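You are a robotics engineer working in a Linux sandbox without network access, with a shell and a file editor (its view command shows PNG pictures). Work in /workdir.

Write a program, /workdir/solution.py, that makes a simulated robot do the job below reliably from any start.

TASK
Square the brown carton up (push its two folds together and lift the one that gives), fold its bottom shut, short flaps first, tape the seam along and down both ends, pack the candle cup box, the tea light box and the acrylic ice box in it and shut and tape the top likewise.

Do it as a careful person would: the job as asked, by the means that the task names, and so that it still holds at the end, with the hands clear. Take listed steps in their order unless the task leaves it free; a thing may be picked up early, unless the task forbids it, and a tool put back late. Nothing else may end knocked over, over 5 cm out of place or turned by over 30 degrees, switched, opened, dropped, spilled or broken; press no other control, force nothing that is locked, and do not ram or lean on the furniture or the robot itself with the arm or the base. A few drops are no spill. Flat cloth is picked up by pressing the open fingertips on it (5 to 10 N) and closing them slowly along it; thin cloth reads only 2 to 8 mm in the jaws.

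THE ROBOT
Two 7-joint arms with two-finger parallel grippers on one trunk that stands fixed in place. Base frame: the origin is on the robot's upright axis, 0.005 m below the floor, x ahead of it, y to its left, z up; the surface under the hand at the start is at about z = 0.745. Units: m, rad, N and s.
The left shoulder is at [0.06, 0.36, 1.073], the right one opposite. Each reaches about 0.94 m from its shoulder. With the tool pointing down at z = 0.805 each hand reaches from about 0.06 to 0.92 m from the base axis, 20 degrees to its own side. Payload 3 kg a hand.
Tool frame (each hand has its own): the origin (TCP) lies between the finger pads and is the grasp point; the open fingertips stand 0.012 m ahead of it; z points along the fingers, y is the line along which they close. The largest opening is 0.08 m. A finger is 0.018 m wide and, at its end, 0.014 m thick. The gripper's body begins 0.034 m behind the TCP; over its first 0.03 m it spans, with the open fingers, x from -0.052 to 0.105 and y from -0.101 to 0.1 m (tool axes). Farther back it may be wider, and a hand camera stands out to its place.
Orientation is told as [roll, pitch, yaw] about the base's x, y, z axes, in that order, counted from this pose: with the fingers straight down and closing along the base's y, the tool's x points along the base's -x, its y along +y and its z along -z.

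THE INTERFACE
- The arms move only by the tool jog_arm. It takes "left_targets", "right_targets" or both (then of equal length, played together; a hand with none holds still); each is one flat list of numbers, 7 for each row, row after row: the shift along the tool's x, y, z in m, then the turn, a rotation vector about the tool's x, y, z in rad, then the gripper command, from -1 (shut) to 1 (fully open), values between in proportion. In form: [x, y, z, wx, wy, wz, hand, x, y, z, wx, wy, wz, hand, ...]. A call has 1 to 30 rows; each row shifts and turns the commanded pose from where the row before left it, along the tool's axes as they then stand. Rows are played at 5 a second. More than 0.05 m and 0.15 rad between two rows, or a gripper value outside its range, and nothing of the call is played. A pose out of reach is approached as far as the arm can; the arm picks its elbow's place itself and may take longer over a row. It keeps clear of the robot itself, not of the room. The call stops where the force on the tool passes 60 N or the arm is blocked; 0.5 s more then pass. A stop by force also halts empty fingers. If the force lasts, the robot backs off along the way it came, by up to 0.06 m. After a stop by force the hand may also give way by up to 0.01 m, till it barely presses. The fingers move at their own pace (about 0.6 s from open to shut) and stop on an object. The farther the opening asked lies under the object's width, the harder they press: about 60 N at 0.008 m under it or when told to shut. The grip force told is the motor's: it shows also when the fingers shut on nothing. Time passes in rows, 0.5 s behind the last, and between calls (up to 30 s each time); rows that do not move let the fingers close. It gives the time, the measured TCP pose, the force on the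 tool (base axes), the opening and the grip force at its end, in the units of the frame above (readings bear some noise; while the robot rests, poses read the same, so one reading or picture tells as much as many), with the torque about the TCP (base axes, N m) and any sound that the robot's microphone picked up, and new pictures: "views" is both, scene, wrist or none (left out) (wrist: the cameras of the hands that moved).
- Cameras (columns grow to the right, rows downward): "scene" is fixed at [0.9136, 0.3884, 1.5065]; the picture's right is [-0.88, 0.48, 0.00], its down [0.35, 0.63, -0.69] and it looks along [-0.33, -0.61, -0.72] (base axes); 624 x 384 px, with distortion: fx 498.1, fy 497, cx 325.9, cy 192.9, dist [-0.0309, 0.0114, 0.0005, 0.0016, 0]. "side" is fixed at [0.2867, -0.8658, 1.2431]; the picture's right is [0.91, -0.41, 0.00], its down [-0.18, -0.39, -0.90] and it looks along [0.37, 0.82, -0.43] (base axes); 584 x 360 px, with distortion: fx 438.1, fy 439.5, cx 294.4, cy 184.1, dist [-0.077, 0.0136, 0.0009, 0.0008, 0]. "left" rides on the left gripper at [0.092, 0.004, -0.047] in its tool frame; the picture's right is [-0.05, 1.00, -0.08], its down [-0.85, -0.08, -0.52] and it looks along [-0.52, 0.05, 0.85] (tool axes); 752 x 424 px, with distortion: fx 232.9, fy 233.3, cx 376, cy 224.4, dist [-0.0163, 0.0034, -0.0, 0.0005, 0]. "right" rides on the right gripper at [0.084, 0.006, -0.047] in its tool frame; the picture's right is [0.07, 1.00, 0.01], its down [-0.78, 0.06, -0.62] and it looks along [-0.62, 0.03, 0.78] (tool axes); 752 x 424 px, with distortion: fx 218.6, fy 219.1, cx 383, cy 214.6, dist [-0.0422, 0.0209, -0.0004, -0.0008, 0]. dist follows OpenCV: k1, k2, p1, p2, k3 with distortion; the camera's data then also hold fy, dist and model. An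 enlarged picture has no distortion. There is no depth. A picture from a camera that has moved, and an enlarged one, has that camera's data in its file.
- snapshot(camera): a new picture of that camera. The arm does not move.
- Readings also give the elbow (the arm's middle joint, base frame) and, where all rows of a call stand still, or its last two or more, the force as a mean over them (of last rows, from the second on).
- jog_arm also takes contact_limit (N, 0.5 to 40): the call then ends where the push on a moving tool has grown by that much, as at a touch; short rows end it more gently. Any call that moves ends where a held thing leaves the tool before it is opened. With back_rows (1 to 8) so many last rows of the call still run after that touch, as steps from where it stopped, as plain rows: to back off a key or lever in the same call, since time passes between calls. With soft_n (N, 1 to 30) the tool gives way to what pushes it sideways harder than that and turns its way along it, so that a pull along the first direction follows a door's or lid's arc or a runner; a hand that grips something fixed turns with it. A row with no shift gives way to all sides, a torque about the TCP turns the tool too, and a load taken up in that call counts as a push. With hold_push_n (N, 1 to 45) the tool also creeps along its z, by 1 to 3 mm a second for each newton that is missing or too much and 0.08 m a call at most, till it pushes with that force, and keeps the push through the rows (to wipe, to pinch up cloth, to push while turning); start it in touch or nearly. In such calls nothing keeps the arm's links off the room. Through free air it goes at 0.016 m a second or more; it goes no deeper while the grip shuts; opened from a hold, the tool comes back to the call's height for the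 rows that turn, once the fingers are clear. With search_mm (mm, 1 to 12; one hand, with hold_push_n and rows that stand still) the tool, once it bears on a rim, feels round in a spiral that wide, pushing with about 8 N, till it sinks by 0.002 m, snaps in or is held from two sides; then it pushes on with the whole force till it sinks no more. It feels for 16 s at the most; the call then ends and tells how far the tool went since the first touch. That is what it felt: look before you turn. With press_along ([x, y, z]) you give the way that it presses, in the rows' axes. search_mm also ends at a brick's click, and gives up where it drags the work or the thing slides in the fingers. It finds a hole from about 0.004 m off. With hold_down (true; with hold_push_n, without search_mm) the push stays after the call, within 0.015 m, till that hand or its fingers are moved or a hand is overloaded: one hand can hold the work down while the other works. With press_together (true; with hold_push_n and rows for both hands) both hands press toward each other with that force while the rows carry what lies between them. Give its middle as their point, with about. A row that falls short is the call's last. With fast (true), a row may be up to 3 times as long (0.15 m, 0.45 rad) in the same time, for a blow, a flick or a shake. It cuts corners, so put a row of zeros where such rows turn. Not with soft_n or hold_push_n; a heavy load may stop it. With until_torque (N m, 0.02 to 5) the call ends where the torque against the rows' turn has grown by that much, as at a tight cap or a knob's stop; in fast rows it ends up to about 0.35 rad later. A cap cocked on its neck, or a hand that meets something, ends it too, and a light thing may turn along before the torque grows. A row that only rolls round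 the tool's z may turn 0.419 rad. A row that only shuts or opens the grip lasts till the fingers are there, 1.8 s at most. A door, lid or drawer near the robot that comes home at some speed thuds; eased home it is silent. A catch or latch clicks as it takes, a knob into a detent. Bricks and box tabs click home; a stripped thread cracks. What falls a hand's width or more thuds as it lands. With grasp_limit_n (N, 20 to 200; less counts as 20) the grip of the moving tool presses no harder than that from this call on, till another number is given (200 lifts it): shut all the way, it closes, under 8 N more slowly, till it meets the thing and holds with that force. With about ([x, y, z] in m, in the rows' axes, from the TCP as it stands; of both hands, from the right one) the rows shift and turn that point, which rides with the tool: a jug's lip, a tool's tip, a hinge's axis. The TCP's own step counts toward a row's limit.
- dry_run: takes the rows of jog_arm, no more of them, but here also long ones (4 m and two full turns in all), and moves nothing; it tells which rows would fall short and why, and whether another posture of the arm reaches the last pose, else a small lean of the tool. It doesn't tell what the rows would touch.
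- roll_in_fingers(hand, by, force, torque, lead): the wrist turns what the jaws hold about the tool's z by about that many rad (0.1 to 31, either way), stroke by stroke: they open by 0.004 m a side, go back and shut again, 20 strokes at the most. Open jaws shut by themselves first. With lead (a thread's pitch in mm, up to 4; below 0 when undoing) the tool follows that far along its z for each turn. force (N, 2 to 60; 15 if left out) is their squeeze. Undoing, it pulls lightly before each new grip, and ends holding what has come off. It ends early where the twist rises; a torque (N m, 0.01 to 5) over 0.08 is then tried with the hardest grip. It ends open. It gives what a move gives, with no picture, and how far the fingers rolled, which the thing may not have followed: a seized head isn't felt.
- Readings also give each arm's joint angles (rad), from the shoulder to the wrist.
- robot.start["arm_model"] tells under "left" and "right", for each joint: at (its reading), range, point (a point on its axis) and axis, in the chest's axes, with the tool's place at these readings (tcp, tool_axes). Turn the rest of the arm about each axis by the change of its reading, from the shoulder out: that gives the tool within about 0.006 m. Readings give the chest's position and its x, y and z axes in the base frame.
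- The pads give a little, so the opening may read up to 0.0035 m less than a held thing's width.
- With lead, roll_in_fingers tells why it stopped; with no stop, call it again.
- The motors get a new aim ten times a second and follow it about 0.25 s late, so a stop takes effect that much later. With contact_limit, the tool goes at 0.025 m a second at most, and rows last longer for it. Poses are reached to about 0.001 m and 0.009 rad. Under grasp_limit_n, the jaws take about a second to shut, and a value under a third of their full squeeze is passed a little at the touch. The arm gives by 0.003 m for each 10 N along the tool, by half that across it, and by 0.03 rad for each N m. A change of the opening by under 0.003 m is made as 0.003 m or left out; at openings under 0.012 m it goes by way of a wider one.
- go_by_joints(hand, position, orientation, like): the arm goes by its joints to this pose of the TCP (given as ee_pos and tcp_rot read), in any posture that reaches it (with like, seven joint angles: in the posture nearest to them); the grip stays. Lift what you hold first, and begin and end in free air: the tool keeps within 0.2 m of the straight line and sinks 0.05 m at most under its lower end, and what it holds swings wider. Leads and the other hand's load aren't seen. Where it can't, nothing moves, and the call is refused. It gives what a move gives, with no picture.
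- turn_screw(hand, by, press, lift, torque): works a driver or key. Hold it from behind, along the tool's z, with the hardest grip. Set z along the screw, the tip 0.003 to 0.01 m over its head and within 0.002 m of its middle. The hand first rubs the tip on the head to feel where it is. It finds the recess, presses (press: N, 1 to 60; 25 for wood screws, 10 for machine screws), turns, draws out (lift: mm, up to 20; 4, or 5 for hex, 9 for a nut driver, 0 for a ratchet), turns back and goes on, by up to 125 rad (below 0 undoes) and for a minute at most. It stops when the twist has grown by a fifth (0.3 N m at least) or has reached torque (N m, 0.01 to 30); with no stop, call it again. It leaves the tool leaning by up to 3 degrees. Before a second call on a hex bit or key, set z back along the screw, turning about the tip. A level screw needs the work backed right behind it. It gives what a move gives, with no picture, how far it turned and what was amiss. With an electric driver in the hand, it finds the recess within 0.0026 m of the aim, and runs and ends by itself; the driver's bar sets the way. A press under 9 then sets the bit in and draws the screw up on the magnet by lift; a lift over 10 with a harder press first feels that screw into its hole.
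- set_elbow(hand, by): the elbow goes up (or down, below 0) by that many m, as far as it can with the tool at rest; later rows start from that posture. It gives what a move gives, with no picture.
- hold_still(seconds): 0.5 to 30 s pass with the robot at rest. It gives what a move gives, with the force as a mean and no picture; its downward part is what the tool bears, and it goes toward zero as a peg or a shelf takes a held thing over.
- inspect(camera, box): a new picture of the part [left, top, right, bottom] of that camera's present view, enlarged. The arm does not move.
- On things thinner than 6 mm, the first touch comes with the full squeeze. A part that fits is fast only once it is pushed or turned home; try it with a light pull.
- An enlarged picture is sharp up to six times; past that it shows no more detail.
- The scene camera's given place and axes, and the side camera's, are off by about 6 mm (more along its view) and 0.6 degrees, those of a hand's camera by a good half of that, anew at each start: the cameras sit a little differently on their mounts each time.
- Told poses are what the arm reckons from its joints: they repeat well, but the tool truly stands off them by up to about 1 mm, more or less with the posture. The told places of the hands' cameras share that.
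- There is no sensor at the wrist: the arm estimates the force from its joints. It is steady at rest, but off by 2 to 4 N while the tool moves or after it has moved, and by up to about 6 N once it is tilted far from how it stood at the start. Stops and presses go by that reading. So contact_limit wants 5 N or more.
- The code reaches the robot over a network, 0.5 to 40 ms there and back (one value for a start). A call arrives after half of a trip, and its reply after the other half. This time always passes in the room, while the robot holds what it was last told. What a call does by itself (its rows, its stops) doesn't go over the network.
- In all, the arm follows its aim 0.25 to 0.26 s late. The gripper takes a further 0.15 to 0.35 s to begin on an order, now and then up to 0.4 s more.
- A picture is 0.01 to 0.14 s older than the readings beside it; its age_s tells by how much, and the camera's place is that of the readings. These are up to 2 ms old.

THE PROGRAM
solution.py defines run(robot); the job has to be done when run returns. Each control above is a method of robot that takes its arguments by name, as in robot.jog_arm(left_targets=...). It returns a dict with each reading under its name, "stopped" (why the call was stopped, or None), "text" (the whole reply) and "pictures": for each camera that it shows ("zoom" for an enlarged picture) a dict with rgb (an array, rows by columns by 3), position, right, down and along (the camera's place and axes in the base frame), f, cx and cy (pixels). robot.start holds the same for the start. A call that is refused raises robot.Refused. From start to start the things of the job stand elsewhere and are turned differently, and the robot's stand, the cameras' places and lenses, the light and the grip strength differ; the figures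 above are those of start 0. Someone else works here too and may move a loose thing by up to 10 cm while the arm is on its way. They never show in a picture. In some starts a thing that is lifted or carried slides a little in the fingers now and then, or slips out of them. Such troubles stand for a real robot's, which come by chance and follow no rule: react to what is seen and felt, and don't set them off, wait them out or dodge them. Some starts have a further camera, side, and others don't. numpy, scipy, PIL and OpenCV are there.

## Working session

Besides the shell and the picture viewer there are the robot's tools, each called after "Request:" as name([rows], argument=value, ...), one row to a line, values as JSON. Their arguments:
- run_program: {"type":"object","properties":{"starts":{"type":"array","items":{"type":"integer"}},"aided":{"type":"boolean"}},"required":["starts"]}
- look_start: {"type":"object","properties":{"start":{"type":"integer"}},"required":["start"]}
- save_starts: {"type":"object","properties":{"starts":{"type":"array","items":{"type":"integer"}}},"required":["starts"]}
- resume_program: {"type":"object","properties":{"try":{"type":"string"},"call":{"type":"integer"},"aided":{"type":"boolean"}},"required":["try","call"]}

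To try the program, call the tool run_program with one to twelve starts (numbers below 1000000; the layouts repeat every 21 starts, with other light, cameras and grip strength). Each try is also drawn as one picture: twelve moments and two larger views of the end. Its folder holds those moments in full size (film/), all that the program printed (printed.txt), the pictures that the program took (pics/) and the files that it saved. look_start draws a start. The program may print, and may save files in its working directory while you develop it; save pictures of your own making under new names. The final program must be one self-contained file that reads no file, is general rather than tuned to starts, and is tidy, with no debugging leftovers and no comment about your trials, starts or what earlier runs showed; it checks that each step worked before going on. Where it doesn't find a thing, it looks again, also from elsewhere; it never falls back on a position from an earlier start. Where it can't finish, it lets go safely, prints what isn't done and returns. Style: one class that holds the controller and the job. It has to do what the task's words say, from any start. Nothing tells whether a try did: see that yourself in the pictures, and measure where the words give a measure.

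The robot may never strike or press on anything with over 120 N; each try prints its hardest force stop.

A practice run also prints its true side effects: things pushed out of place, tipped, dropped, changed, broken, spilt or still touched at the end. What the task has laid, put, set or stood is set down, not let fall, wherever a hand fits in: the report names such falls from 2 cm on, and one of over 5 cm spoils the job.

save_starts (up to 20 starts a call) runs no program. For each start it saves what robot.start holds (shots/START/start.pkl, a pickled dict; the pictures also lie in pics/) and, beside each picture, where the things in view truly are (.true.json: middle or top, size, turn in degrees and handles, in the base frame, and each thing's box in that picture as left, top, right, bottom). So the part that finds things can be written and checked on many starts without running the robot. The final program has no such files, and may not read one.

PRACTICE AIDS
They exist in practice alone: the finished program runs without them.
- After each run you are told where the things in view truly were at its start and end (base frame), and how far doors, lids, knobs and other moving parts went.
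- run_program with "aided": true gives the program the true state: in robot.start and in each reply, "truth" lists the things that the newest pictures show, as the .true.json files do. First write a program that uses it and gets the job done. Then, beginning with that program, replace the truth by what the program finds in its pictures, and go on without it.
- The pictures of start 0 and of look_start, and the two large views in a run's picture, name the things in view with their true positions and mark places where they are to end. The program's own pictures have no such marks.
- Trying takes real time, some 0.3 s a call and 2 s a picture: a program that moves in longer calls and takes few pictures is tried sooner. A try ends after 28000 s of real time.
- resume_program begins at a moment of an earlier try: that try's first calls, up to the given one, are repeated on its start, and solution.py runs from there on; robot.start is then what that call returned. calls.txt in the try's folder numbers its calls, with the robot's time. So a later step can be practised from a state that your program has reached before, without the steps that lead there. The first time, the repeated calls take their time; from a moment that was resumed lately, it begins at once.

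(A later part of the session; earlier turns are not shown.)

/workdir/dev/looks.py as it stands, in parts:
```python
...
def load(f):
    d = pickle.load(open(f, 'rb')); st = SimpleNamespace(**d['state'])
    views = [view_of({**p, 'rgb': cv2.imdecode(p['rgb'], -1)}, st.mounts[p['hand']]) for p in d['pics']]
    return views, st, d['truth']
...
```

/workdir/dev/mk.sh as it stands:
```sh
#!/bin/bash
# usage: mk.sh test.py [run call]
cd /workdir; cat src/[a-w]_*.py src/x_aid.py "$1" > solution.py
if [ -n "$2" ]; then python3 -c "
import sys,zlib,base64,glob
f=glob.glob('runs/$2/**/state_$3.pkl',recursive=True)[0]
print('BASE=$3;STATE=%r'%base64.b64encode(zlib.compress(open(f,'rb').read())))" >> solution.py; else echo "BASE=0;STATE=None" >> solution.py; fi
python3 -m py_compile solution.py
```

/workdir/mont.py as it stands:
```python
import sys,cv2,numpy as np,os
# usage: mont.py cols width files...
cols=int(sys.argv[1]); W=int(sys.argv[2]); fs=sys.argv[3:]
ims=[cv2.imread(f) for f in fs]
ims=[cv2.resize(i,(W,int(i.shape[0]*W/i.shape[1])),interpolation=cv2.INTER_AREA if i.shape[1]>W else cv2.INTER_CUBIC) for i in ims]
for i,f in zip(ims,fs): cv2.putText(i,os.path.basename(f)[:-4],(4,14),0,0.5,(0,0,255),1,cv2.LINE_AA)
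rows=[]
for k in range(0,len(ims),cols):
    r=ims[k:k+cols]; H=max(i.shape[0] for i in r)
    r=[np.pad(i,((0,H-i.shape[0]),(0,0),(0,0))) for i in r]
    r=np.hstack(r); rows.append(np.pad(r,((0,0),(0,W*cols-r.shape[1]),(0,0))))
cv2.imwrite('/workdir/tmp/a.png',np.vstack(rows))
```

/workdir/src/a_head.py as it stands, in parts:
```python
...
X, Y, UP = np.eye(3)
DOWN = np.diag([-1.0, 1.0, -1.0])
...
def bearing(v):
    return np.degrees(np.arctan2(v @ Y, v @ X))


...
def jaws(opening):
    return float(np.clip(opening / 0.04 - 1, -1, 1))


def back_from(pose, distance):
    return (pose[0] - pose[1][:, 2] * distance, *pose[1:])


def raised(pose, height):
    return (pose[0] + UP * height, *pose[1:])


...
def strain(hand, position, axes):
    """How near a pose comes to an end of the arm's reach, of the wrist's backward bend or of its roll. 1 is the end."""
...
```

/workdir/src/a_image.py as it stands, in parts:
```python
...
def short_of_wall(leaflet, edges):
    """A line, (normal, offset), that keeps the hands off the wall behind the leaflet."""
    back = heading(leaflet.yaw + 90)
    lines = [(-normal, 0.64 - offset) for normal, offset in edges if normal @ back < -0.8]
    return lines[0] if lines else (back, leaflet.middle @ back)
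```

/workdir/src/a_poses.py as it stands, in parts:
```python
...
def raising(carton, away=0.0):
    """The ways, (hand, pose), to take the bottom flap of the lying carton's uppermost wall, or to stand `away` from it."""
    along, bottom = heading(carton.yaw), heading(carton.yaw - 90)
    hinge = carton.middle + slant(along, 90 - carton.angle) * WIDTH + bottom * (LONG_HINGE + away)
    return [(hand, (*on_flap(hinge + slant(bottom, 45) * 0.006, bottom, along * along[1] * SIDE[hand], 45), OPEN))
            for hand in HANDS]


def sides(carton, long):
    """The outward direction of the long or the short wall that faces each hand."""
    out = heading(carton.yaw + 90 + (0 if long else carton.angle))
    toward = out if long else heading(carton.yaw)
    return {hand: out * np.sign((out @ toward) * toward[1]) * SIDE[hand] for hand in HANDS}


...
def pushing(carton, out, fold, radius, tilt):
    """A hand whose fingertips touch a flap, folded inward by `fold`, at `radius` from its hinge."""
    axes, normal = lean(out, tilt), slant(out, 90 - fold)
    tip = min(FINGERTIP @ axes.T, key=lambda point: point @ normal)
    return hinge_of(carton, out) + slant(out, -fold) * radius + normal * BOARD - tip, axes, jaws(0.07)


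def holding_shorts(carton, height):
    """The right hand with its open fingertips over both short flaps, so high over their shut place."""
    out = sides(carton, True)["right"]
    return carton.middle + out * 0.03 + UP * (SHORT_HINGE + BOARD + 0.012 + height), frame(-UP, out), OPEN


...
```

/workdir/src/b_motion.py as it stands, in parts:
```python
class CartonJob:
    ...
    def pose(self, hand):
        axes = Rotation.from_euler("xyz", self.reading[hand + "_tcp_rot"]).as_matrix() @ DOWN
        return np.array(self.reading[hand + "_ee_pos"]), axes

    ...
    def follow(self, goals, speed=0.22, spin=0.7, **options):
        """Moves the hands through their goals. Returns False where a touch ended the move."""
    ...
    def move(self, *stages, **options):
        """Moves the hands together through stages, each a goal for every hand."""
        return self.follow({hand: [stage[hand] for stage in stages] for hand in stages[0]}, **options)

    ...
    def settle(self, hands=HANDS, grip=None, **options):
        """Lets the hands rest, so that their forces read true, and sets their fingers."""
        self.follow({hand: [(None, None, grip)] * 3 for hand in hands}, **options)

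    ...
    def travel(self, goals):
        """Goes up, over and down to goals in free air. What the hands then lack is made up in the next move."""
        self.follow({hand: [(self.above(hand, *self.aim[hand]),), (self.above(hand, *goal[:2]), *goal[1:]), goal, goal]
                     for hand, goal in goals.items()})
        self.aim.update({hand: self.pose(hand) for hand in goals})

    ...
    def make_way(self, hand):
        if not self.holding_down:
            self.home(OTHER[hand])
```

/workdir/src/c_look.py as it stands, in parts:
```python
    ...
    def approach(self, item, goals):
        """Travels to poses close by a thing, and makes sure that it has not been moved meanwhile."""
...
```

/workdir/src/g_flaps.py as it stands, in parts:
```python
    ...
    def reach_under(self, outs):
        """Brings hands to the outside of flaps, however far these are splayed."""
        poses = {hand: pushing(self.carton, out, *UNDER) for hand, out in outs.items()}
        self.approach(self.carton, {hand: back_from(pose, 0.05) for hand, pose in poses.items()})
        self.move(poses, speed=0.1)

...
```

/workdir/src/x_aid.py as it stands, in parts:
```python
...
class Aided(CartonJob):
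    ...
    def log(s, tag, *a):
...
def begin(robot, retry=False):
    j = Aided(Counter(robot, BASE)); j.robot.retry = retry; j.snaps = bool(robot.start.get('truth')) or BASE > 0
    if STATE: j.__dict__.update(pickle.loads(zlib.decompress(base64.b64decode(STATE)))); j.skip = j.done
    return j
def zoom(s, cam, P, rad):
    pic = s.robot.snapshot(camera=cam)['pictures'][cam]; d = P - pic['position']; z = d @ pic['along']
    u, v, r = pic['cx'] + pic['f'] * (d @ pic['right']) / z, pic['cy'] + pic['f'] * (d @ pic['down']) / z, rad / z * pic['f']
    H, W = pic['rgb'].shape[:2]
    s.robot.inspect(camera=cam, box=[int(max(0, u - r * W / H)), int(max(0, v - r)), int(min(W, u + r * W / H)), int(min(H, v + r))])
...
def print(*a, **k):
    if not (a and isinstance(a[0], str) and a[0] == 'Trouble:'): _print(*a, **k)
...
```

```bash
cd /workdir && cat src/x_aid.py dev/retry.py dev/full.py dev/sum.sh dev/lg.sh
```

```text
import pickle, os, sys, traceback, zlib, base64
np.set_printoptions(precision=4, suppress=True, linewidth=200)


class Counter:
    def __init__(s, robot, base):
        s.robot, s.n, s.start, s.Refused, s.truth = robot, base, robot.start, robot.Refused, {}
        s.take(robot.start)
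    def take(s, o):
        t = o.get('truth') or []
        t = {x['name']: x for x in (t.get('things', []) if isinstance(t, dict) else t)}
        if o.get('pictures') or 'last' not in s.__dict__: s.last = t; s.truth.update(t)
        return o
    def __getattr__(s, k):
        def call(**kw):
            s.n += 1
            o = s.take(getattr(s.robot, k)(**kw))
            if k == 'jog_arm':
                odd = [l[:160] for l in o['text'].split('\n') if not l.startswith(('time', 'left_', 'right_', 'chest', 'left joints allow', 'right joints allow', 'stops so far'))]
                odd = [l[:28] if 'as much as was asked' in l else l for l in odd if 'icture' not in l]
                if odd: say('  [%d]' % s.n, odd, *[np.round(o[h + '_joint angles'], 1) for h in HANDS if 'reach' in o['text'] and h + ' hand out' in o['text']])
            return o
        return call


def panel_centres(th, fl):
    w = np.array([np.cos(th), 0, np.sin(th)]); S, T, N = np.eye(3); m = np.array([np.sin(th), 0, -np.cos(th)])
    o = N * 0.00175; W = {'front': (o, N, 0.0503), 'back': (o + w * WIDTH, -N, 0.0503), 'left': (o - S * LENGTH / 2 + w * WIDTH / 2, m, 0.046), 'right': (o + S * LENGTH / 2 + w * WIDTH / 2, -m, 0.046)}
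    out = {}
    for k, (c, i, h) in W.items():
        out['brown carton' if k == 'front' else 'brown carton %s wall' % k] = c - i * 0.00175
        for e, sg in (('top', 1), ('bottom', -1)):
            n = 'brown carton %s %s flap' % (k, e); a = np.radians(fl.get(n, 0))
            out[n] = c + T * sg * (h + 0.0342 * np.cos(a)) + i * (0.0342 * np.sin(a) - 0.00175)
    return out


class Aided(CartonJob):
    snaps = True
    def true_state(s, cams=('scene', 'side')):
        r = s.robot
        if cams: r.truth = {k: v for k, v in r.truth.items() if 'carton' not in k}
        for c in cams:
            try: r.snapshot(camera=c)
            except r.Refused: pass
        t = r.truth if cams else r.last; fl = {k: v['now'] for k, v in t.items() if 'flap' in k}
        th = [t[k]['now'] for k in ('brown carton left wall', 'brown carton right wall') if k in t] + [180 - t[k]['now'] for k in ('brown carton back wall',) if k in t]
        th = np.radians((th + [88.88])[0]); M = panel_centres(th, fl); K = [k for k in M if k in t]
        if len(K) < 3: return None
        A = np.array([M[k] for k in K]); B = np.array([t[k]['centre'] for k in K])
        R = Rotation.align_vectors(B - B.mean(0), A - A.mean(0))[0].as_matrix(); o = B.mean(0) - R @ A.mean(0)
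        mid = o + R @ (np.array([np.cos(th), 0, np.sin(th)]) * WIDTH / 2 + [0, 0, 0.00175])
        return SimpleNamespace(middle=mid, R=R, origin=o + R[:, 2] * 0.00175, angle=np.degrees(th), flaps=fl, yaw=bearing(R[:, 0]))
    def told(s, c):
        return '' if c is None else 'th %.1f %s mid %s yaw %.1f T %s' % (c.angle, ' '.join('%s%s=%.0f' % (k.split()[2][0], k.split()[3][0], v) for k, v in sorted(c.flaps.items(), key=lambda a: a[0].split()[3] + a[0]) if abs(v) > 2), np.round(c.middle, 3), c.yaw, np.round(c.R[:, 1], 2))
    def off(s, i):
        if i.name == 'carton':
            c = s.true_state(())
            if c is None: return 'at %s %.1f ang %.1f' % (np.round(i.middle, 3), i.yaw, i.angle)
            return 'off %s yaw %.1f ang %.1f' % (np.round((i.middle - (c.origin if i.lying else c.middle)) * 1000), wrap(i.yaw - c.yaw, 180), i.angle)
        t = s.robot.last.get('red tape gun' if i.name == 'tape gun' else i.name)
        if not t: return 'at %s %.1f' % (np.round(i.middle, 3), i.yaw)
        m = np.array(t['centre']) - (i.name == 'tape gun') * (heading(t['yaw']) * 0.037 + heading(t['yaw'] + 90) * 0.0168)
        return 'off %s yaw %.1f' % (np.round((i.middle - m) * 1000), wrap(bearing(axes_of(i)[:, 0]) - t['yaw'], 180))
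    def log(s, tag, *a):
        if tag == 'approach': txt = '%s %s | there %s | gain %.2f support %.2f' % (a[0].name, s.off(a[0]), s.off(a[1]), a[3], a[4])
        elif tag == 'found': txt = '%s %s support %.2f' % (a[0].name, s.off(a[0]), a[1])
        elif tag == 'load': txt = '%s %s pitch %.1f shift %s support %.2f gap %.4f %.0f N' % (a[0].name, s.off(a[0]), a[0].pitch, np.round(1000 * (s.pose(s.load.hand)[1].T @ (a[0].middle - s.pose(s.load.hand)[0]) - s.load.offset), 1), a[1], s.gap(s.load.hand), s.reading[s.load.hand + '_finger_force'])
        elif tag == 'carton': txt = '%s folds %s || %s' % (s.off(s.carton), np.round(s.carton.folds), s.told(s.true_state(())))
        elif tag == 'work': txt = '%s %s %s' % (s.work.place, s.work.yaws, np.round(a, 2))
        elif tag == 'roll': txt = '%s %s R%s L%s' % (np.round(s.roller, 4), s.roller_place(), s.force('right'), s.force('left'))
        else: txt = '%s L%s R%s | %s' % (' '.join(str(np.round(x, 4)) for x in a), s.force('left'), s.force('right'), s.told(s.true_state()) if s.snaps else '')
        say('%d %s: %s' % (s.robot.n, tag, txt))
    def look(s, hands=HANDS):
        views = CartonJob.look(s, hands)
        pics = [{**v.picture, 'hand': h, 'rgb': cv2.imencode('.png', v.picture['rgb'])[1]} for v, h in zip(views, hands)]
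        if s.work: pickle.dump(dict(pics=pics, truth=s.robot.last, state=s.state()), open('look_%d.pkl' % s.robot.n, 'wb'))
        return views
    def state(s):
        return {k: v for k, v in s.__dict__.items() if k not in ('robot', 'reading', 'skip', 'until')}
    done, skip, until = 0, 0, 99
    def insist(s, step, *a):
        if s.skip: s.skip -= 1; return
        if s.done >= s.until: raise RuntimeError('until')
        CartonJob.insist(s, step, *a); s.done += 1
        pickle.dump(s.state(), open('state_%d.pkl' % s.robot.n, 'wb'))
        say('== %d step %d %s t=%.0f' % (s.robot.n, s.done, step.__name__, s.reading['time']))
    def recover(s):
        say('TROUBLE ' + ' < '.join('%s:%d' % (f.name, f.lineno) for f in traceback.extract_tb(sys.exc_info()[2])[:0:-1]), sys.exc_info()[1])
        if not s.robot.retry: raise RuntimeError('no retry')
        CartonJob.recover(s)


def say(*a):
    with open('log.txt', 'a') as f: print(*a, file=f)


def begin(robot, retry=False):
    j = Aided(Counter(robot, BASE)); j.robot.retry = retry; j.snaps = bool(robot.start.get('truth')) or BASE > 0
    if STATE: j.__dict__.update(pickle.loads(zlib.decompress(base64.b64decode(STATE)))); j.skip = j.done
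    return j
def zoom(s, cam, P, rad):
    pic = s.robot.snapshot(camera=cam)['pictures'][cam]; d = P - pic['position']; z = d @ pic['along']
    u, v, r = pic['cx'] + pic['f'] * (d @ pic['right']) / z, pic['cy'] + pic['f'] * (d @ pic['down']) / z, rad / z * pic['f']
    H, W = pic['rgb'].shape[:2]
    s.robot.inspect(camera=cam, box=[int(max(0, u - r * W / H)), int(max(0, v - r)), int(min(W, u + r * W / H)), int(min(H, v + r))])
_print = print
def print(*a, **k):
    if not (a and isinstance(a[0], str) and a[0] == 'Trouble:'): _print(*a, **k)
def guarded(job):
    try: job.run()
    except Exception as e: say('CRASH', traceback.format_exc()); print('CRASH', repr(e))

def run(robot):
    guarded(begin(robot, True))

def run(robot):
    guarded(begin(robot))
#!/bin/bash
# usage: sum.sh run
for d in /workdir/runs/$1_start*; do echo "# $(basename $d) $(grep '^==' $d/log.txt | tail -1) | $(tail -1 $d/printed.txt | cut -c1-90)"; awk '/^==/{s=$4+1} /trouble:/{n=$1} /^TROUBLE/{print "  step " s " call " n ": " substr($0,9,230)}' $d/log.txt | sed 's/require:[0-9]* < //; s/:[0-9][0-9][0-9]*//g'; done
#!/bin/bash
# usage: lg.sh run_startN from to [width]
awk -v a=$2 -v b=$3 '{n=$1; if(n=="==")n=$2; gsub(/[][]/,"",n)} n+0>=a && n+0<=b' /workdir/runs/$1/log.txt | sed 's/; the commanded pose.*//; s/, approached as far as the arm can//; s/ (1 is at the shoulder)//g; s/  */ /g; s/ T \[.*//' | cut -c1-${4:-220}
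```

```bash
cd /workdir && dev/sum.sh 065; dev/lg.sh 065_start13 95 125; ls runs/065_start13 | head -50 | tr '\n' ' '; sed -n 104,112p runs/065_start13/calls.txt | cut -c1-200
```

```text
# 065_start1 == 102 step 4 open_up t=251 | Stopped (a pose was out of reach). Not done: squaring the carton up, and all that follows 
  step 2 call 63: follow < travel < set_down < clear_away < make_room < make_room_to_open stopped in row 23 (left hand): the held thing left the tool; the commanded pose is now the measured one
  step 5 call 110: shut_on_flaps < stand_up a flap is not in the fingers
  step 5 call 120: follow < travel < approach < stand_up a pose was out of reach
  step 5 call 130: follow < travel < approach < stand_up a pose was out of reach
# 065_start10 == 280 step 11 tape t=636 | Stopped (the carton has been moved). Not done: turning the carton over, and all that follo
  step 9 call 175: follow < move < fold_long_flaps stopped in row 23 (left hand): the force on the tool passed its limit at 71 N (the readings are from after the stop); the commanded pose is now the measured one
  step 12 call 284: approach < turn_over the carton has been moved
  step 12 call 293: approach < turn_over the carton has been moved
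  step 12 call 302: approach < turn_over the carton has been moved
# 065_start13 == 104 step 4 open_up t=252 | Stopped (a flap is not in the fingers). Not done: squaring the carton up, and all that fol
  step 5 call 111: shut_on_flaps < stand_up a flap is not in the fingers
  step 5 call 123: shut_on_flaps < stand_up a flap is not in the fingers
  step 5 call 135: shut_on_flaps < stand_up a flap is not in the fingers
# 065_start4 == 112 step 4 open_up t=253 | Stopped (a pose was out of reach). Not done: squaring the carton up, and all that follows 
  step 2 call 59: check_load < take < clear_away < make_room < make_room_to_open the acrylic ice box is not in the fingers
  step 5 call 116: follow < travel < approach < stand_up a pose was out of reach
  step 5 call 125: follow < travel < approach < stand_up a pose was out of reach
  step 5 call 134: follow < travel < approach < stand_up a pose was out of reach
95 6: L[-13.1 11.3 7.3] R[ 9. -14.4 -0.5] | th 5.3 mid [0.607 0.056 0.751] yaw -53.2
98 opened: L[-1.9 -1.9 4.3] R[ 2.1 -3.5 2.3] | th 85.5 mid [0.57 0.104 0.815] yaw -53.3
104 found: carton off [ 1. 3. -0.] yaw 0.1 ang 37.7 support 0.49
== 104 step 4 open_up t=252
106 approach: carton off [ 0. 3. -0.] yaw 0.2 ang 37.7 | there off [ 1. -4. -0.] yaw -0.0 ang 35.7 | gain -0.03 support 0.48
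111 trouble: L[ 1.4 -2.1 2.7] R[-0.1 0.5 -0.8] | th 37.3 mid [0.609 0.073 0.785] yaw -50.4
116 found: carton off [ 0. 3. -0.] yaw 0.2 ang 42.0 support 0.48
118 approach: carton off [ 0. 3. -0.] yaw 0.2 ang 42.0 | there off [-0. -1. -0.] yaw -0.0 ang 37.2 | gain 0.00 support 0.47
123 trouble: L[ 2.8 -1.9 4.5] R[-1. -0.3 0.1] | th 37.4 mid [0.616 0.08 0.785] yaw -49.3
calls.txt film film.png log.txt look_104.pkl look_106.pkl look_116.pkl look_118.pkl look_128.pkl look_130.pkl look_14.pkl look_17.pkl look_24.pkl look_34.pkl look_36.pkl look_43.pkl look_52.pkl look_55.pkl look_62.pkl look_71.pkl look_73.pkl look_82.pkl look_84.pkl pics printed.txt solution.py state_104.pkl state_12.pkl state_69.pkl state_82.pkl 104 252.4 s jog_arm
105 257.0 s jog_arm
106 258.1 s jog_arm
107 261.2 s jog_arm
108 262.9 s jog_arm
109 264.0 s jog_arm
110 264.0 s snapshot
111 264.1 s snapshot
112 265.8 s jog_arm
```

```bash
cd /workdir && cat dev/p1.py | head -60; cat dev/smoke.py | head -70; dev/lg.sh 065_start1 100 122 260; dev/lg.sh 065_start4 110 117 260
```

```text
import sys,pickle,time,glob
exec(''.join(open(f).read() for f in sorted(glob.glob('src/[a-w]_*.py'))))
np.set_printoptions(precision=2,suppress=True,linewidth=200)
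S=pickle.load(open('data/scenes.pkl','rb'))
class Fake(CartonJob):
    def __init__(s,k):
        s.table,I,s.table_edges=pickle.loads(pickle.dumps(S[k])); s.boxes=I[:3]; s.carton,s.gun,s.leaflet=I[3:]; s.txt=''; [setattr(b,'size',BOXES[b.name]) for b in s.boxes]; s.table_edges.append(short_of_wall(s.leaflet,s.table_edges)); s.moves=[]; s.gone=[]
    def log(s,tag,*a): s.txt+=' %s'%np.array(a)
    def find(s,i): pass
    def slide(s,i,g,t='(slide)'):
        s.txt+=' %s%s'%(i.name[:3],t); s.moves.append((changed(i),g)); i.middle,i.yaw=g.middle,g.yaw
    def take(s,i,gs): s.slide(i,gs[0],'')
    def set_down(s,g): pass
def one(k):
    j=Fake(k); t=time.time(); flat0=changed(j.carton)
    try:
        j.make_room_to_open(); j.txt+=' |'; j.carton=j.standing(j.work.place,j.work.yaws[True],False); j.make_room_to_tape(); j.carton=j.standing(j.work.place,j.work.yaws[False],True,-55.); j.txt+=' |'; [(j.clear_away(b,np.zeros((0,3)),[12*('ice' not in b.name)]),j.boxes.pop(0),j.gone.append(b)) for b in j.boxes[:]]
    except RuntimeError as e: j.txt+=' !!%s'%e
    print(k,j.work.place[:2],list(j.work.yaws.values()),j.txt,'%.0fs'%(time.time()-t),flush=True)
    im=np.full((300,330,3),255,np.uint8); px=lambda P:(int((0.55-P[1])/0.004),int((1.3-P[0])/0.004))
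    for n,o in j.table_edges: cv2.line(im,px(n*o+np.cross(UP,n)*2),px(n*o-np.cross(UP,n)*2),(255,0,0))
    def dr(i,c):
        for a,b in edges_of(shape(i)[0]): cv2.line(im,px(a),px(b),c)
    dr(flat0,(210,210,210))
    for a,b in j.moves: dr(a,(210,210,210)); cv2.line(im,px(a.middle),px(b.middle),(0,0,255))
    if hasattr(j.work,'flat'): dr(j.work.flat,(0,160,255))
    for i in j.others(flat0)+j.gone+[j.carton]: dr(i,(0,100,0))
    for p in j.work.points[j.work.points[:,2]<j.table+0.07]: cv2.circle(im,px(p),0,(255,0,255))
    cv2.putText(im,str(k),(4,16),0,0.6,(0,0,255),2); return im
if __name__=='__main__':
    from multiprocessing import Pool
    ims=Pool(2).map(one,[int(a) for a in sys.argv[1:]] or range(21),1)
    while len(ims)%6: ims.append(ims[0]*0)
    cv2.imwrite('tmp/a.png',np.vstack([np.hstack(ims[i:i+6]) for i in range(0,len(ims),6)]))
"""Runs solution.py against a kinematic stub (no physics, vision stubbed, checks off) to catch plain coding errors."""
import os, sys, pickle, glob
os.chdir('/workdir'); G = {'__name__': '__main__'}
S = pickle.load(open('data/scenes.pkl', 'rb'))[int((sys.argv + [4])[1])]; start = pickle.load(open(glob.glob('shots/*/start.pkl')[0], 'rb'))
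exec(compile(open('solution.py').read(), 'solution.py', 'exec'))
os.makedirs('tmp/smoke', exist_ok=True); os.chdir('tmp/smoke'); os.system('rm -f *')
class Stub:
    class Refused(Exception): pass
    def __init__(s): s.start = {k: v for k, v in start.items() if k != 'truth'}; s.o = dict(s.start, stopped=None, text='snap'); s.n = 0
    def jog_arm(s, **k):
        s.o = o = dict(s.o); s.n += 1
        for h in HANDS:
            rows = np.reshape(k.get(h + '_targets', []), (-1, 7)); assert len(rows) <= 30
            p, R = np.array(o[h + '_ee_pos']), Rotation.from_euler('xyz', o[h + '_tcp_rot']).as_matrix() @ DOWN
            for r in rows:
                assert length(r[:3]) <= 0.05 and length(r[3:6]) <= 0.15 and abs(r[6]) <= 1, r
                p, R = p + R @ r[:3], R @ Rotation.from_rotvec(r[3:6]).as_matrix()
            o[h + '_ee_pos'], o[h + '_tcp_rot'] = p, Rotation.from_matrix(R @ DOWN).as_euler('xyz')
        return o
    def __getattr__(s, k): return lambda **kw: s.o
def require(c, t): pass
_locate = locate
def locate(views, item, *a, **k):
    if item.name == 'leaflet': vars(item).update(vars(S[1][5]))
    return 0.9
def fit(*a, **k): return 0.9
def line_support(*a): return 0.1
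def table_edges(*a): return list(S[2])
def seen_fold(v, c, i): return c.folds[i]
def make_out(s, views):
    s.table = S[0]; s.boxes = [laid(b, s.table)[0] for b in S[1][:3]]; s.carton, s.gun = S[1][3:5]; return []
CartonJob.make_out = make_out; _tt = CartonJob.touch_table
CartonJob.touch_table = lambda s, t: (_tt(s, t), S[0])[1]
CartonJob.feel = lambda s, place, normal: (s.roll(place), 0.0)[1]
CartonJob.look = lambda s, hands=HANDS: (s.settle(hands), [])[1]
r = Stub(); run(r); print(r.n, 'calls'); os.system('grep -A30 "CRASH\\|TROUBLE" log.txt 2>/dev/null | tail -12 | cut -c1-200')
102 found: carton off [-1. -1. 0.] yaw -0.0 ang 34.3 support 0.53
== 102 step 4 open_up t=251
105 approach: carton off [-1. -1. 0.] yaw -0.0 ang 34.3 | there off [-1. -2. 0.] yaw 0.1 ang 32.6 | gain -0.05 support 0.52
110 trouble: L[ 0. -0.8 -2.4] R[-0.3 0.6 0. ] | th 38.7 mid [ 0.607 -0.165 0.794] yaw -62.8
116 found: carton off [-1. -0. 0.] yaw -0.1 ang 38.9 support 0.52
 [118] ['left hand out of reach: row 14 (row 14: the arm would meet the other arm; short by 0.017 m and 0.035 rad)'] [ 0.7 0.6 0.6 1.3 -1. 1.4 0.4]
120 trouble: L[1.3 1. 0.9] R[-1.4 1.1 0.5] | th 38.7 mid [ 0.607 -0.165 0.794] yaw -62.8
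112 found: carton off [-1. -1. -0.] yaw -0.3 ang 34.5 support 0.53
== 112 step 4 open_up t=253
 [114] ['left hand out of reach: row 17 (row 17: the arm would meet the other arm; short by 0.006 m and 0.017 rad)'] [ 0.7 0.8 0.6 1.2 -1.2 1.3 0.1]
116 trouble: L[-1.2 -1.9 0.3] R[ 1.8 0.8 -1.4] | th 34.1 mid [ 0.685 -0.192 0.787] yaw -79.8
```

```bash
cd /workdir && cat > tmp/w.py <<'E'
import pickle,glob
exec(''.join(open(f).read() for f in sorted(glob.glob('src/[a-w]_*.py'))))
S=pickle.load(open('data/scenes.pkl','rb'))
for k in range(21):
    t,I,e=S[k]; n,o=short_of_wall(I[5],e); o+=0.16
    print(k,'wall bearing %.0f off %.2f'%(bearing(n),o),'R(.4,-.62) %.2f R(.47,-.48) %.2f L(.4,.55) %.2f'%tuple(o-n@np.array(p) for p in([.4,-.62,0],[.47,-.48,0],[.4,.55,0])))
E
python3 tmp/w.py
cat > dev/t.py <<'E'

def run(robot):
    s = begin(robot); carton = s.carton
    (hand, pose), (_, before) = min(zip(raising(carton), raising(carton, 0.04)), key=lambda ways: max(strain(hand, *pose[:2]) for hand, pose in ways))
    s.travel({'right': (np.array([0.42, -0.6, s.table + 0.33]), DOWN)})
    s.approach(carton, {hand: raised(back_from(pose, 0.06), 0.05)})
    def z(t): s.log(t); zoom(s, 'scene', pose[0], 0.13); s.robot.snapshot(camera=hand)
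    s.follow({hand: [raised(before, -0.012), raised(pose, -0.012)]}, speed=0.1); z('under')
    s.follow({hand: [pose]}, speed=0.1); z('up')
    s.settle([hand], jaws(0.05)); z('50')
    s.settle([hand], jaws(0.02)); z('20')
E
dev/mk.sh dev/t.py 065_start1 102
```

```text
0 wall bearing 8 off 1.13 R(.4,-.62) 0.83 R(.47,-.48) 0.74 L(.4,.55) 0.66
1 wall bearing 33 off 1.07 R(.4,-.62) 1.07 R(.47,-.48) 0.93 L(.4,.55) 0.44
2 wall bearing 34 off 1.13 R(.4,-.62) 1.13 R(.47,-.48) 1.00 L(.4,.55) 0.49
3 wall bearing 38 off 1.05 R(.4,-.62) 1.12 R(.47,-.48) 0.98 L(.4,.55) 0.39
4 wall bearing 38 off 1.06 R(.4,-.62) 1.13 R(.47,-.48) 0.99 L(.4,.55) 0.41
5 wall bearing 43 off 1.05 R(.4,-.62) 1.18 R(.47,-.48) 1.04 L(.4,.55) 0.38
6 wall bearing 35 off 1.01 R(.4,-.62) 1.03 R(.47,-.48) 0.90 L(.4,.55) 0.37
7 wall bearing 30 off 1.10 R(.4,-.62) 1.07 R(.47,-.48) 0.94 L(.4,.55) 0.48
8 wall bearing 44 off 1.02 R(.4,-.62) 1.17 R(.47,-.48) 1.02 L(.4,.55) 0.35
9 wall bearing 31 off 1.05 R(.4,-.62) 1.03 R(.47,-.48) 0.90 L(.4,.55) 0.42
10 wall bearing 60 off 1.04 R(.4,-.62) 1.38 R(.47,-.48) 1.22 L(.4,.55) 0.37
11 wall bearing 36 off 1.07 R(.4,-.62) 1.11 R(.47,-.48) 0.97 L(.4,.55) 0.42
12 wall bearing 35 off 1.01 R(.4,-.62) 1.04 R(.47,-.48) 0.90 L(.4,.55) 0.37
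13 wall bearing -12 off 1.15 R(.4,-.62) 0.64 R(.47,-.48) 0.59 L(.4,.55) 0.87
14 wall bearing 2 off 1.05 R(.4,-.62) 0.67 R(.47,-.48) 0.59 L(.4,.55) 0.64
15 wall bearing 35 off 1.03 R(.4,-.62) 1.05 R(.47,-.48) 0.92 L(.4,.55) 0.38
16 wall bearing -4 off 1.23 R(.4,-.62) 0.79 R(.47,-.48) 0.73 L(.4,.55) 0.87
17 wall bearing -9 off 1.08 R(.4,-.62) 0.60 R(.47,-.48) 0.55 L(.4,.55) 0.77
18 wall bearing 2 off 1.03 R(.4,-.62) 0.66 R(.47,-.48) 0.59 L(.4,.55) 0.61
19 wall bearing -11 off 1.13 R(.4,-.62) 0.62 R(.47,-.48) 0.58 L(.4,.55) 0.84
20 wall bearing 31 off 1.06 R(.4,-.62) 1.04 R(.47,-.48) 0.91 L(.4,.55) 0.44
```

Request:
resume_program(try="065_start1", call=102, aided=true)

```text
start 1: the program ran to its end; ended at 269 s after 27 calls; force stops 0; side effects: carton back bottom is still touched; picture: runs/066_start1/film.png
truly, at the start (base frame, m): brown carton middle [0.579, -0.194, 0.749], turned -60.0 degrees; candle cup box middle [0.466, -0.067, 0.769], turned 30.0 degrees; brown carton inside top [0.54, -0.216, 0.819], turned -60.0 degrees; tea light box middle [0.59, 0.057, 0.767], turned 138.0 degrees; acrylic ice box middle [0.683, -0.035, 0.768], turned 132.0 degrees; brown carton back bottom flap middle [0.574, -0.353, 0.758], turned to 0.0 degrees (shut 90.0, open 0.0); brown carton right bottom flap middle [0.591, -0.375, 0.752], turned to -0.0 degrees (shut 90.0, open 0.0); brown carton front bottom flap middle [0.505, -0.237, 0.749], turned to 0.0 degrees (shut 90.0, open 0.0); brown carton back wall middle [0.647, -0.31, 0.758], turned to 178.0 degrees (shut 90.0, open 0.0); brown carton right wall middle [0.661, -0.334, 0.752], turned to 2.0 degrees (shut 90.0, open 0.0); brown carton left bottom flap middle [0.495, -0.211,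 0.756], turned to 0.0 degrees (shut 90.0, open 0.0); brown carton left wall middle [0.565, -0.17, 0.756], turned to 2.0 degrees (shut 90.0, open 0.0); brown carton left top flap middle [0.635, -0.129, 0.756], turned to 0.0 degrees (shut 90.0, open 0.0); brown carton back top flap middle [0.72, -0.267, 0.758], turned to 0.0 degrees (shut 90.0, open 0.0); brown carton right top flap middle [0.731, -0.293, 0.752], turned to -0.0 degrees (shut 90.0, open 0.0); brown carton front top flap middle [0.652, -0.151, 0.749], turned to 0.0 degrees (shut 90.0, open 0.0)
truly, at the end (base frame, m): brown carton middle [0.582, -0.118, 0.756], turned -63.0 degrees; candle cup box middle [0.767, 0.189, 0.769], turned 31.0 degrees; brown carton inside top [0.547, -0.136, 0.828], turned -63.0 degrees; tea light box middle [0.816, -0.153, 0.767], turned 138.0 degrees; acrylic ice box middle [0.788, 0.02, 0.768], turned -160.0 degrees; brown carton back bottom flap middle [0.559, -0.247, 0.852], turned to -0.1 degrees (shut 90.0, open 0.0); brown carton right bottom flap middle [0.58, -0.286, 0.805], turned to -0.0 degrees (shut 90.0, open 0.0); brown carton back wall middle [0.635, -0.208, 0.846], turned to 140.5 degrees (shut 90.0, open 0.0); brown carton right wall middle [0.652, -0.249, 0.8], turned to 39.5 degrees (shut 90.0, open 0.0); brown carton front bottom flap middle [0.506, -0.157, 0.762], turned to 0.1 degrees (shut 90.0, open 0.0); brown carton left bottom flap middle [0.492, -0.114, 0.808], turned to 0.0 degrees (shut 90.0, open 0.0); brown carton left wall middle [0.564, -0.077, 0.803], turned to 39.5 degrees (shut 90.0, open 0.0); brown carton back top flap middle [0.71, -0.169, 0.84], turned to 0.0 degrees (shut 90.0, open 0.0); brown carton right top flap middle [0.724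, -0.211, 0.794], turned to -0.0 degrees (shut 90.0, open 0.0); brown carton front top flap middle [0.657, -0.079, 0.751], turned to 1.0 degrees (shut 90.0, open 0.0); brown carton left top flap middle [0.637, -0.04, 0.797], turned to 0.0 degrees (shut 90.0, open 0.0)
truly, parts that move: brown carton back bottom flap turns from 90 (shut) to 0 (open) degrees: 0 at the start, -0.1 to 0 on the way, -0.1 at the end; brown carton right bottom flap turns from 90 (shut) to 0 (open) degrees: -0 at the start, -0 to -0 on the way, -0 at the end; brown carton front bottom flap turns from 90 (shut) to 0 (open) degrees: 0 at the start, 0 to 0.2 on the way, 0.1 at the end; brown carton back wall turns from 90 (shut) to 0 (open) degrees: 178 at the start, 92.8 to 178 on the way, 140.5 at the end; brown carton right wall turns from 90 (shut) to 0 (open) degrees: 2 at the start, 2 to 87.2 on the way, 39.5 at the end; brown carton left bottom flap turns from 90 (shut) to 0 (open) degrees: 0 at the start, 0 to 0 on the way, 0 at the end; brown carton left wall turns from 90 (shut) to 0 (open) degrees: 2 at the start, 2 to 87.2 on the way, 39.5 at the end; brown carton left top flap turns from 90 (shut) to 0 (open) degrees: 0 at the start, 0 to 0 on the way, 0 at the end
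```

```bash
cd /workdir && cat runs/066_start1/log.txt | cut -c1-200; ls runs/066_start1/pics | grep -v json | tr '\n' ' '; python3 mont.py 2 620 $(ls runs/066_start1/pics/*zoom*.png) 
```

```text
105 approach: carton off [-1. -1.  0.] yaw -0.0 ang 34.3 | there off [-1. -1.  0.] yaw 0.2 ang 32.3 | gain 0.00 support 0.51
108 under:  L[-1.2  0.1 -0.2] R[-0.3  2.1  0.9] | th 32.3  mid [ 0.591 -0.172  0.787] yaw -66.9 T [ 0.92  0.39 -0.  ]
114 up:  L[ 0.4 -0.9 -0.4] R[-0.4  2.   0.9] | th 37.7  mid [ 0.591 -0.172  0.793] yaw -65.3 T [ 0.91  0.42 -0.  ]
120 50:  L[ 0.2 -0.4 -1. ] R[-0.3  2.   0.8] | th 39.2  mid [ 0.6   -0.167  0.797] yaw -63.8 T [ 0.9   0.44 -0.03]
126 20:  L[ 0.1 -0.7 -0.9] R[-0.3  2.1  0.8] | th 39.5  mid [ 0.608 -0.163  0.801] yaw -62.8 T [ 0.89  0.46 -0.07]
130_right.png 133_left.png 135_scene.png 136_side.png 137_scene.png 138_zoom.png 139_left.png 141_scene.png 142_side.png 143_scene.png 144_zoom.png 145_left.png 147_scene.png 148_side.png 149_scene.png 150_zoom.png 151_left.png 153_scene.png 154_side.png 155_scene.png 156_zoom.png 157_left.png 
```

```bash
cd /workdir && cat mont.py | head -20; P=runs/066_start1/pics; python3 mont.py 2 600 $P/138_zoom.png $P/139_left.png $P/150_zoom.png $P/151_left.png
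```

```text
import sys,cv2,numpy as np,os
# usage: mont.py cols width files...
cols=int(sys.argv[1]); W=int(sys.argv[2]); fs=sys.argv[3:]
ims=[cv2.imread(f) for f in fs]
ims=[cv2.resize(i,(W,int(i.shape[0]*W/i.shape[1])),interpolation=cv2.INTER_AREA if i.shape[1]>W else cv2.INTER_CUBIC) for i in ims]
for i,f in zip(ims,fs): cv2.putText(i,os.path.basename(f)[:-4],(4,14),0,0.5,(0,0,255),1,cv2.LINE_AA)
rows=[]
for k in range(0,len(ims),cols):
    r=ims[k:k+cols]; H=max(i.shape[0] for i in r)
    r=[np.pad(i,((0,H-i.shape[0]),(0,0),(0,0))) for i in r]
    r=np.hstack(r); rows.append(np.pad(r,((0,0),(0,W*cols-r.shape[1]),(0,0))))
cv2.imwrite('/workdir/tmp/a.png',np.vstack(rows))
```

View /workdir/tmp/a.png

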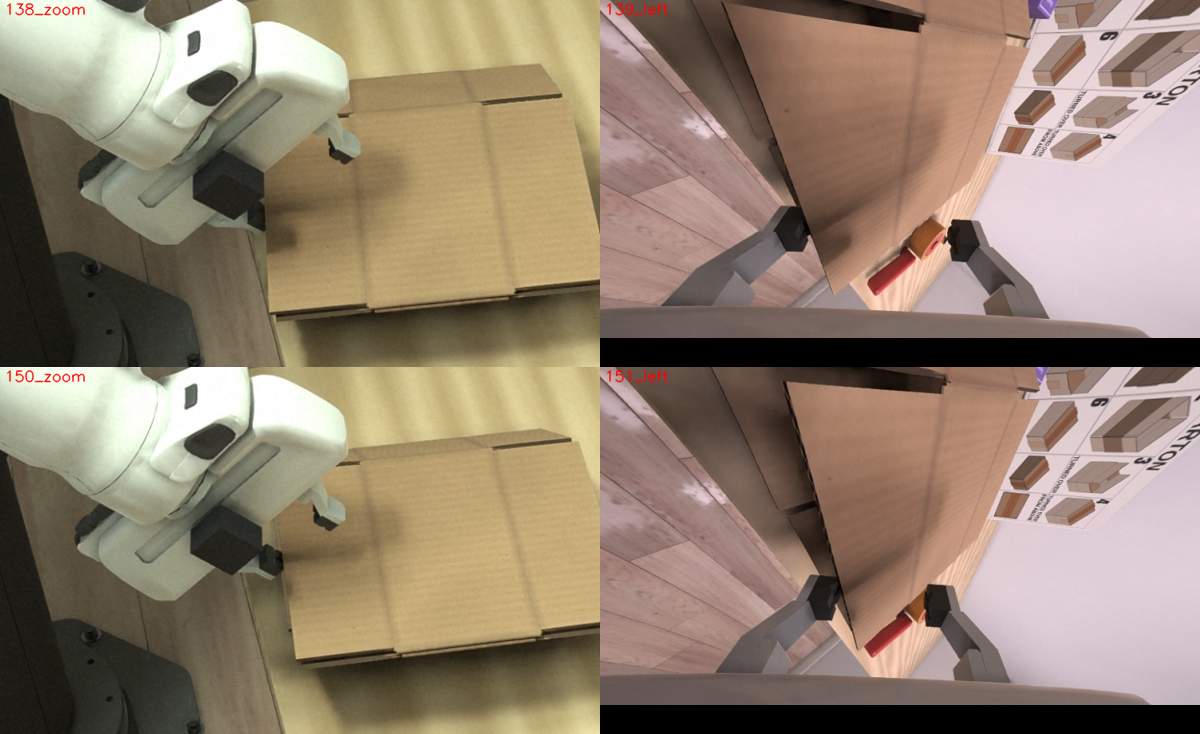

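```bash
cd /workdir && cat dev/sub.py; dev/lg.sh 065_start10 160 200 250; ls runs/065_start10/pics | grep -v json | tr '\n' ' ' | cut -c1-1500
```

```text
def sub(f,*pairs):
    f='/workdir/'+f; s=open(f).read()
    for a,b in pairs:
        assert a in s,(f,a); s=s.replace(a,b)
    open(f,'w').write(s)
def cut(f,a,b,new):
    f='/workdir/'+f; s=open(f).read(); i=s.index(a); k=s.index(b,i) if b else len(s)
    open(f,'w').write(s[:i]+new+s[k:])
165 found: carton off [-0. -0. -0.] yaw -0.4 ang 87.5 support 0.48
165 carton: off [-0. -0. -0.] yaw -0.4 ang 87.5 folds [70. -1. 67. 0.] || th 87.2 lb=67 rb=70 mid [0.512 0.16 0.85 ] yaw 10.6
== 165 step 8 swivel t=382
168 approach: carton off [-0. -0. -0.] yaw -0.4 ang 87.5 | there off [-0. 0. -0.] yaw -0.2 ang 87.1 | gain 0.01 support 0.55
171 approach: carton off [2. 1. 0.] yaw 0.7 ang 87.5 | there off [ 0. -0. 0.] yaw 0.4 ang 86.0 | gain 0.03 support 0.29
 [173] ['stopped in row 23 (left hand): the force on the tool passed its limit at 71 N (the readings are from after the stop)
175 trouble: L[-0.7 -2.4 0.3] R[ 0.5 -2. 3.2] | th 87.6 bb=48 lb=101 rb=103 mid [0.515 0.147 0.85 ] yaw 9.3
180 found: carton off [-0. -1. 0.] yaw -0.1 ang 87.8 support 0.46
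180 carton: off [-0. -1. 0.] yaw -0.1 ang 87.8 folds [115. 35. 115. 2.] || th 87.6 bb=36 lb=82 rb=88 mid [0.515 0.148 0.85 ] yaw 9.2
183 approach: carton off [-0. -1. 0.] yaw -0.1 ang 87.8 | there off [-0. 0. 0.] yaw -0.2 ang 87.4 | gain -0.00 support 0.44
186 approach: carton off [ 1. -1. 0.] yaw 0.0 ang 87.8 | there off [ 3. -1. 0.] yaw 0.1 ang 89.6 | gain -0.03 support 0.38
190 left long: L[-0.9 -1.5 12.9] R[1.7 0.8 0.7] | th 87.4 bb=90 lb=93 rb=93 mid [0.514 0.144 0.85 ] yaw 9.0
195 right long: L[-3. 2.3 11.8] R[ 2. -6.3 10.5] | th 87.4 bb=90 fb=90 lb=90 rb=90 bt=2 mid [0.514 0.146 0.85 ] yaw 8.9
200 found: carton off [0. 0. 0.] yaw -0.5 ang 87.9 support 0.48
200 carton: off [0. 0. 0.] yaw -0.5 ang 87.8 folds [88. 53. 88. 53.] || th 87.2 bb=53 fb=52 lb=89 rb=89 mid [0.513 0.144 0.85 ] yaw 9.4
== 200 step 9 fold_long_flaps t=470
000_left.png 000_right.png 000_scene.png 000_side.png 002_left.png 002_right.png 005_left.png 005_right.png 007_left.png 007_right.png 010_left.png 010_right.png 020_left.png 023_left.png 032_left.png 035_scene.png 036_side.png 042_left.png 045_left.png 054_left.png 057_scene.png 058_side.png 064_left.png 068_right.png 077_right.png 080_scene.png 081_side.png 088_left.png 091_left.png 096_scene.png 097_side.png 100_left.png 102_left.png 107_scene.png 108_side.png 111_left.png 114_left.png 114_right.png 118_scene.png 119_side.png 121_scene.png 122_side.png 124_scene.png 125_side.png 127_scene.png 128_side.png 135_left.png 138_left.png 143_scene.png 144_side.png 149_left.png 149_right.png 152_left.png 152_right.png 169_left.png 169_right.png 171_left.png 171_right.png 175_scene.png 176_side.png 181_left.png 181_right.png 185_left.png 195_left.png 195_right.png 198_right.png 201_left.png 205_scene.png 206_side.png 211_left.png 211_right.png 214_right.png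 218_left.png 221_scene.png 222_side.png 226_scene.png 227_side.png 232_left.png 232_right.png 235_right.png 238_right.png 242_scene.png 243_side.png 246_right.png 251_scene.png 252_side.png 254_left.png 254_right.png 255_scene.png 256_side.png 258_right.png 260_right.png 267_right.png 288_scene.png 289_side.png 305_right.png 308_scene.png 309_side.png 314_left.png 314_right.png 316_left.png 316_right.png 318_left.png 318_right.png 319_scene.png 320_side.png 325_left.png 325_right.png 327_left.png 327_right.png 328_scene.png 329_
```

```bash
cd /workdir && P=runs/065_start10/pics; python3 mont.py 2 620 $P/205_scene.png $P/206_side.png; sed -n 170,176p runs/065_start10/calls.txt; grep -n "173" runs/065_start10/log.txt | cut -c1-600
```

```text
170 399.4 s jog_arm
171 400.5 s jog_arm
172 402.2 s jog_arm
173 407.2 s jog_arm
174 407.2 s snapshot
175 407.2 s snapshot
176 408.6 s jog_arm
55:  [173] ['stopped in row 23 (left hand): the force on the tool passed its limit at 71 N (the readings are from after the stop); the commanded pose is now the measured one']
```

View /workdir/tmp/a.png

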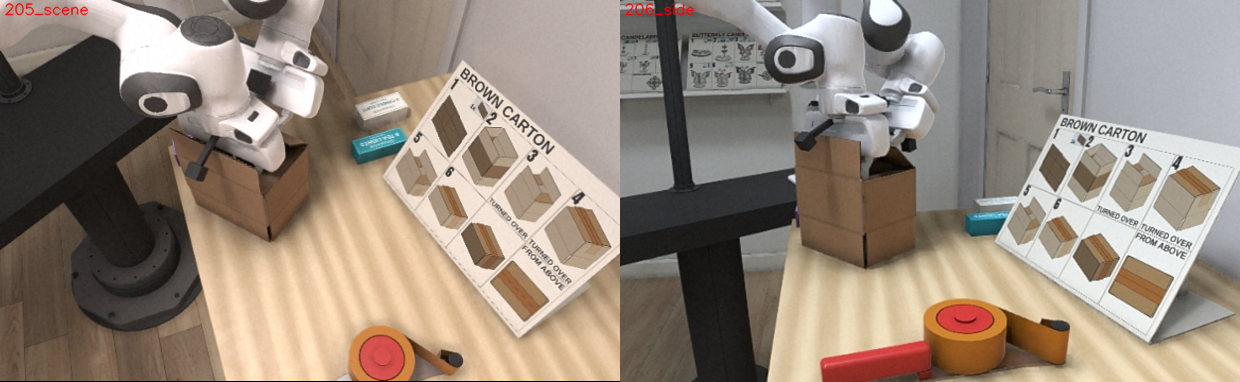

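```bash
cd /workdir && cat > dev/t.py <<'E'

def run(robot):
    s = begin(robot); carton = s.carton; outs = sides(carton, True); depth = -0.03
    s.make_way("right")
    s.approach(carton, {"right": holding_shorts(carton, 0.07)})
    s.move({"right": holding_shorts(carton, depth)}, speed=0.05); s.log('held')
    carton.folds[::2] = 115
    s.reach_under({"left": outs["left"]})
    stages = [((-30, 0.055, 46), depth), ((0, 0.058, 40), depth), ((20, 0.055, 40), depth), ((33, 0.052, 41), depth), ((39, 0.051, 42), -0.021),
                  ((45, 0.05, 43), -0.012), ((50, 0.0484, 43), -0.0106), ((55, 0.047, 43), -0.009), ((70, 0.042, 44), -0.005)]
    for stage, height in stages:
        s.move({"left": pushing(carton, outs["left"], *stage), "right": holding_shorts(carton, height)}, speed=0.04)
        s.log(str(stage))
        if stage[0] in (33, 45, 50): s.robot.snapshot(camera='left'); zoom(s, 'side', carton.middle + UP * 0.1, 0.08)
E
dev/mk.sh dev/t.py 065_start10 165
```

```text
(no output)
```

Request:
resume_program(try="065_start10", call=165, aided=true)

```text
start 10: the program ran to its end; ended at 411 s after 45 calls; force stops 0; side effects: carton left bottom is still touched; carton back bottom is still touched; carton right bottom is still touched; picture: runs/067_start10/film.png
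truly, at the start (base frame, m): brown carton middle [0.656, 0.088, 0.733], turned 64.0 degrees; candle cup box middle [0.524, 0.375, 0.752], turned -117.0 degrees; brown carton inside top [0.696, 0.068, 0.802], turned 64.0 degrees; tea light box middle [0.417, 0.244, 0.75], turned -151.0 degrees; acrylic ice box middle [0.386, 0.137, 0.751], turned -33.0 degrees; brown carton back top flap middle [0.639, 0.247, 0.742], turned to 0.0 degrees (shut 90.0, open 0.0); brown carton back wall middle [0.716, 0.209, 0.742], turned to 178.0 degrees (shut 90.0, open 0.0); brown carton left wall middle [0.644, 0.063, 0.739], turned to 2.0 degrees (shut 90.0, open 0.0); brown carton left top flap middle [0.571, 0.099, 0.739], turned to 0.0 degrees (shut 90.0, open 0.0); brown carton left bottom flap middle [0.717, 0.027, 0.739], turned to 0.0 degrees (shut 90.0, open 0.0); brown carton front top flap middle [0.58, 0.125, 0.733], turned to 0.0 degrees (shut 90.0, open 0.0); brown carton front bottom flap middle [0.733, 0.05, 0.733], turned to 0.0 degrees (shut 90.0, open 0.0); brown carton right bottom flap middle [0.801, 0.198, 0.735], turned to -0.0 degrees (shut 90.0, open 0.0); leaflet middle [0.924, 0.389, 0.864], turned -19.0 degrees; brown carton back bottom flap middle [0.792, 0.172, 0.742], turned to 0.0 degrees (shut 90.0, open 0.0)
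truly, at the end (base frame, m): brown carton middle [0.524, 0.077, 0.85], turned 10.0 degrees; candle cup box middle [0.586, 0.511, 0.752], turned -117.0 degrees; tea light box middle [0.644, 0.425, 0.75], turned -120.0 degrees; acrylic ice box middle [0.327, 0.152, 0.751], turned -123.0 degrees; brown carton back bottom flap middle [0.509, 0.193, 0.927], turned to 40.5 degrees (shut 90.0, open 0.0); brown carton front bottom flap middle [0.523, 0.078, 0.935], turned to 1.4 degrees (shut 90.0, open 0.0); brown carton right bottom flap middle [0.577, 0.159, 0.888], turned to 105.3 degrees (shut 90.0, open 0.0); brown carton left bottom flap middle [0.452, 0.133, 0.889], turned to 102.8 degrees (shut 90.0, open 0.0); brown carton back wall middle [0.505, 0.215, 0.85], turned to 92.9 degrees (shut 90.0, open 0.0); brown carton right wall middle [0.609, 0.164, 0.85], turned to 87.1 degrees (shut 90.0, open 0.0); brown carton front top flap middle [0.523, 0.078, 0.765], turned to 1.1 degrees (shut 90.0, open 0.0); brown carton back top flap middle [0.505, 0.213, 0.765], turned to 2.0 degrees (shut 90.0, open 0.0); brown carton right top flap middle [0.609, 0.163, 0.769], turned to 0.0 degrees (shut 90.0, open 0.0); red tape gun middle [0.919, -0.004, 0.76], turned 67.0 degrees
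truly, parts that move: brown carton back top flap turns from 90 (shut) to 0 (open) degrees: 0 at the start, -2.1 to 2 on the way, 2 at the end; brown carton back wall turns from 90 (shut) to 0 (open) degrees: 178 at the start, 45.2 to 178 on the way, 92.9 at the end; brown carton left wall turns from 90 (shut) to 0 (open) degrees: 2 at the start, 2 to 134.8 on the way, 86.7 at the end; brown carton left top flap turns from 90 (shut) to 0 (open) degrees: 0 at the start, -0.8 to 0 on the way, -0.8 at the end; brown carton left bottom flap turns from 90 (shut) to 0 (open) degrees: 0 at the start, -23.8 to 120 on the way, 102.8 at the end; brown carton front top flap turns from 90 (shut) to 0 (open) degrees: 0 at the start, 0 to 4.5 on the way, 1.1 at the end; brown carton front bottom flap turns from 90 (shut) to 0 (open) degrees: 0 at the start, 0 to 2.4 on the way, 1.4 at the end; brown carton right bottom flap turns from 90 (shut) to 0 (open) degrees: -0 at the start, -24 to 125.6 on the way, 105.3 at the end
```

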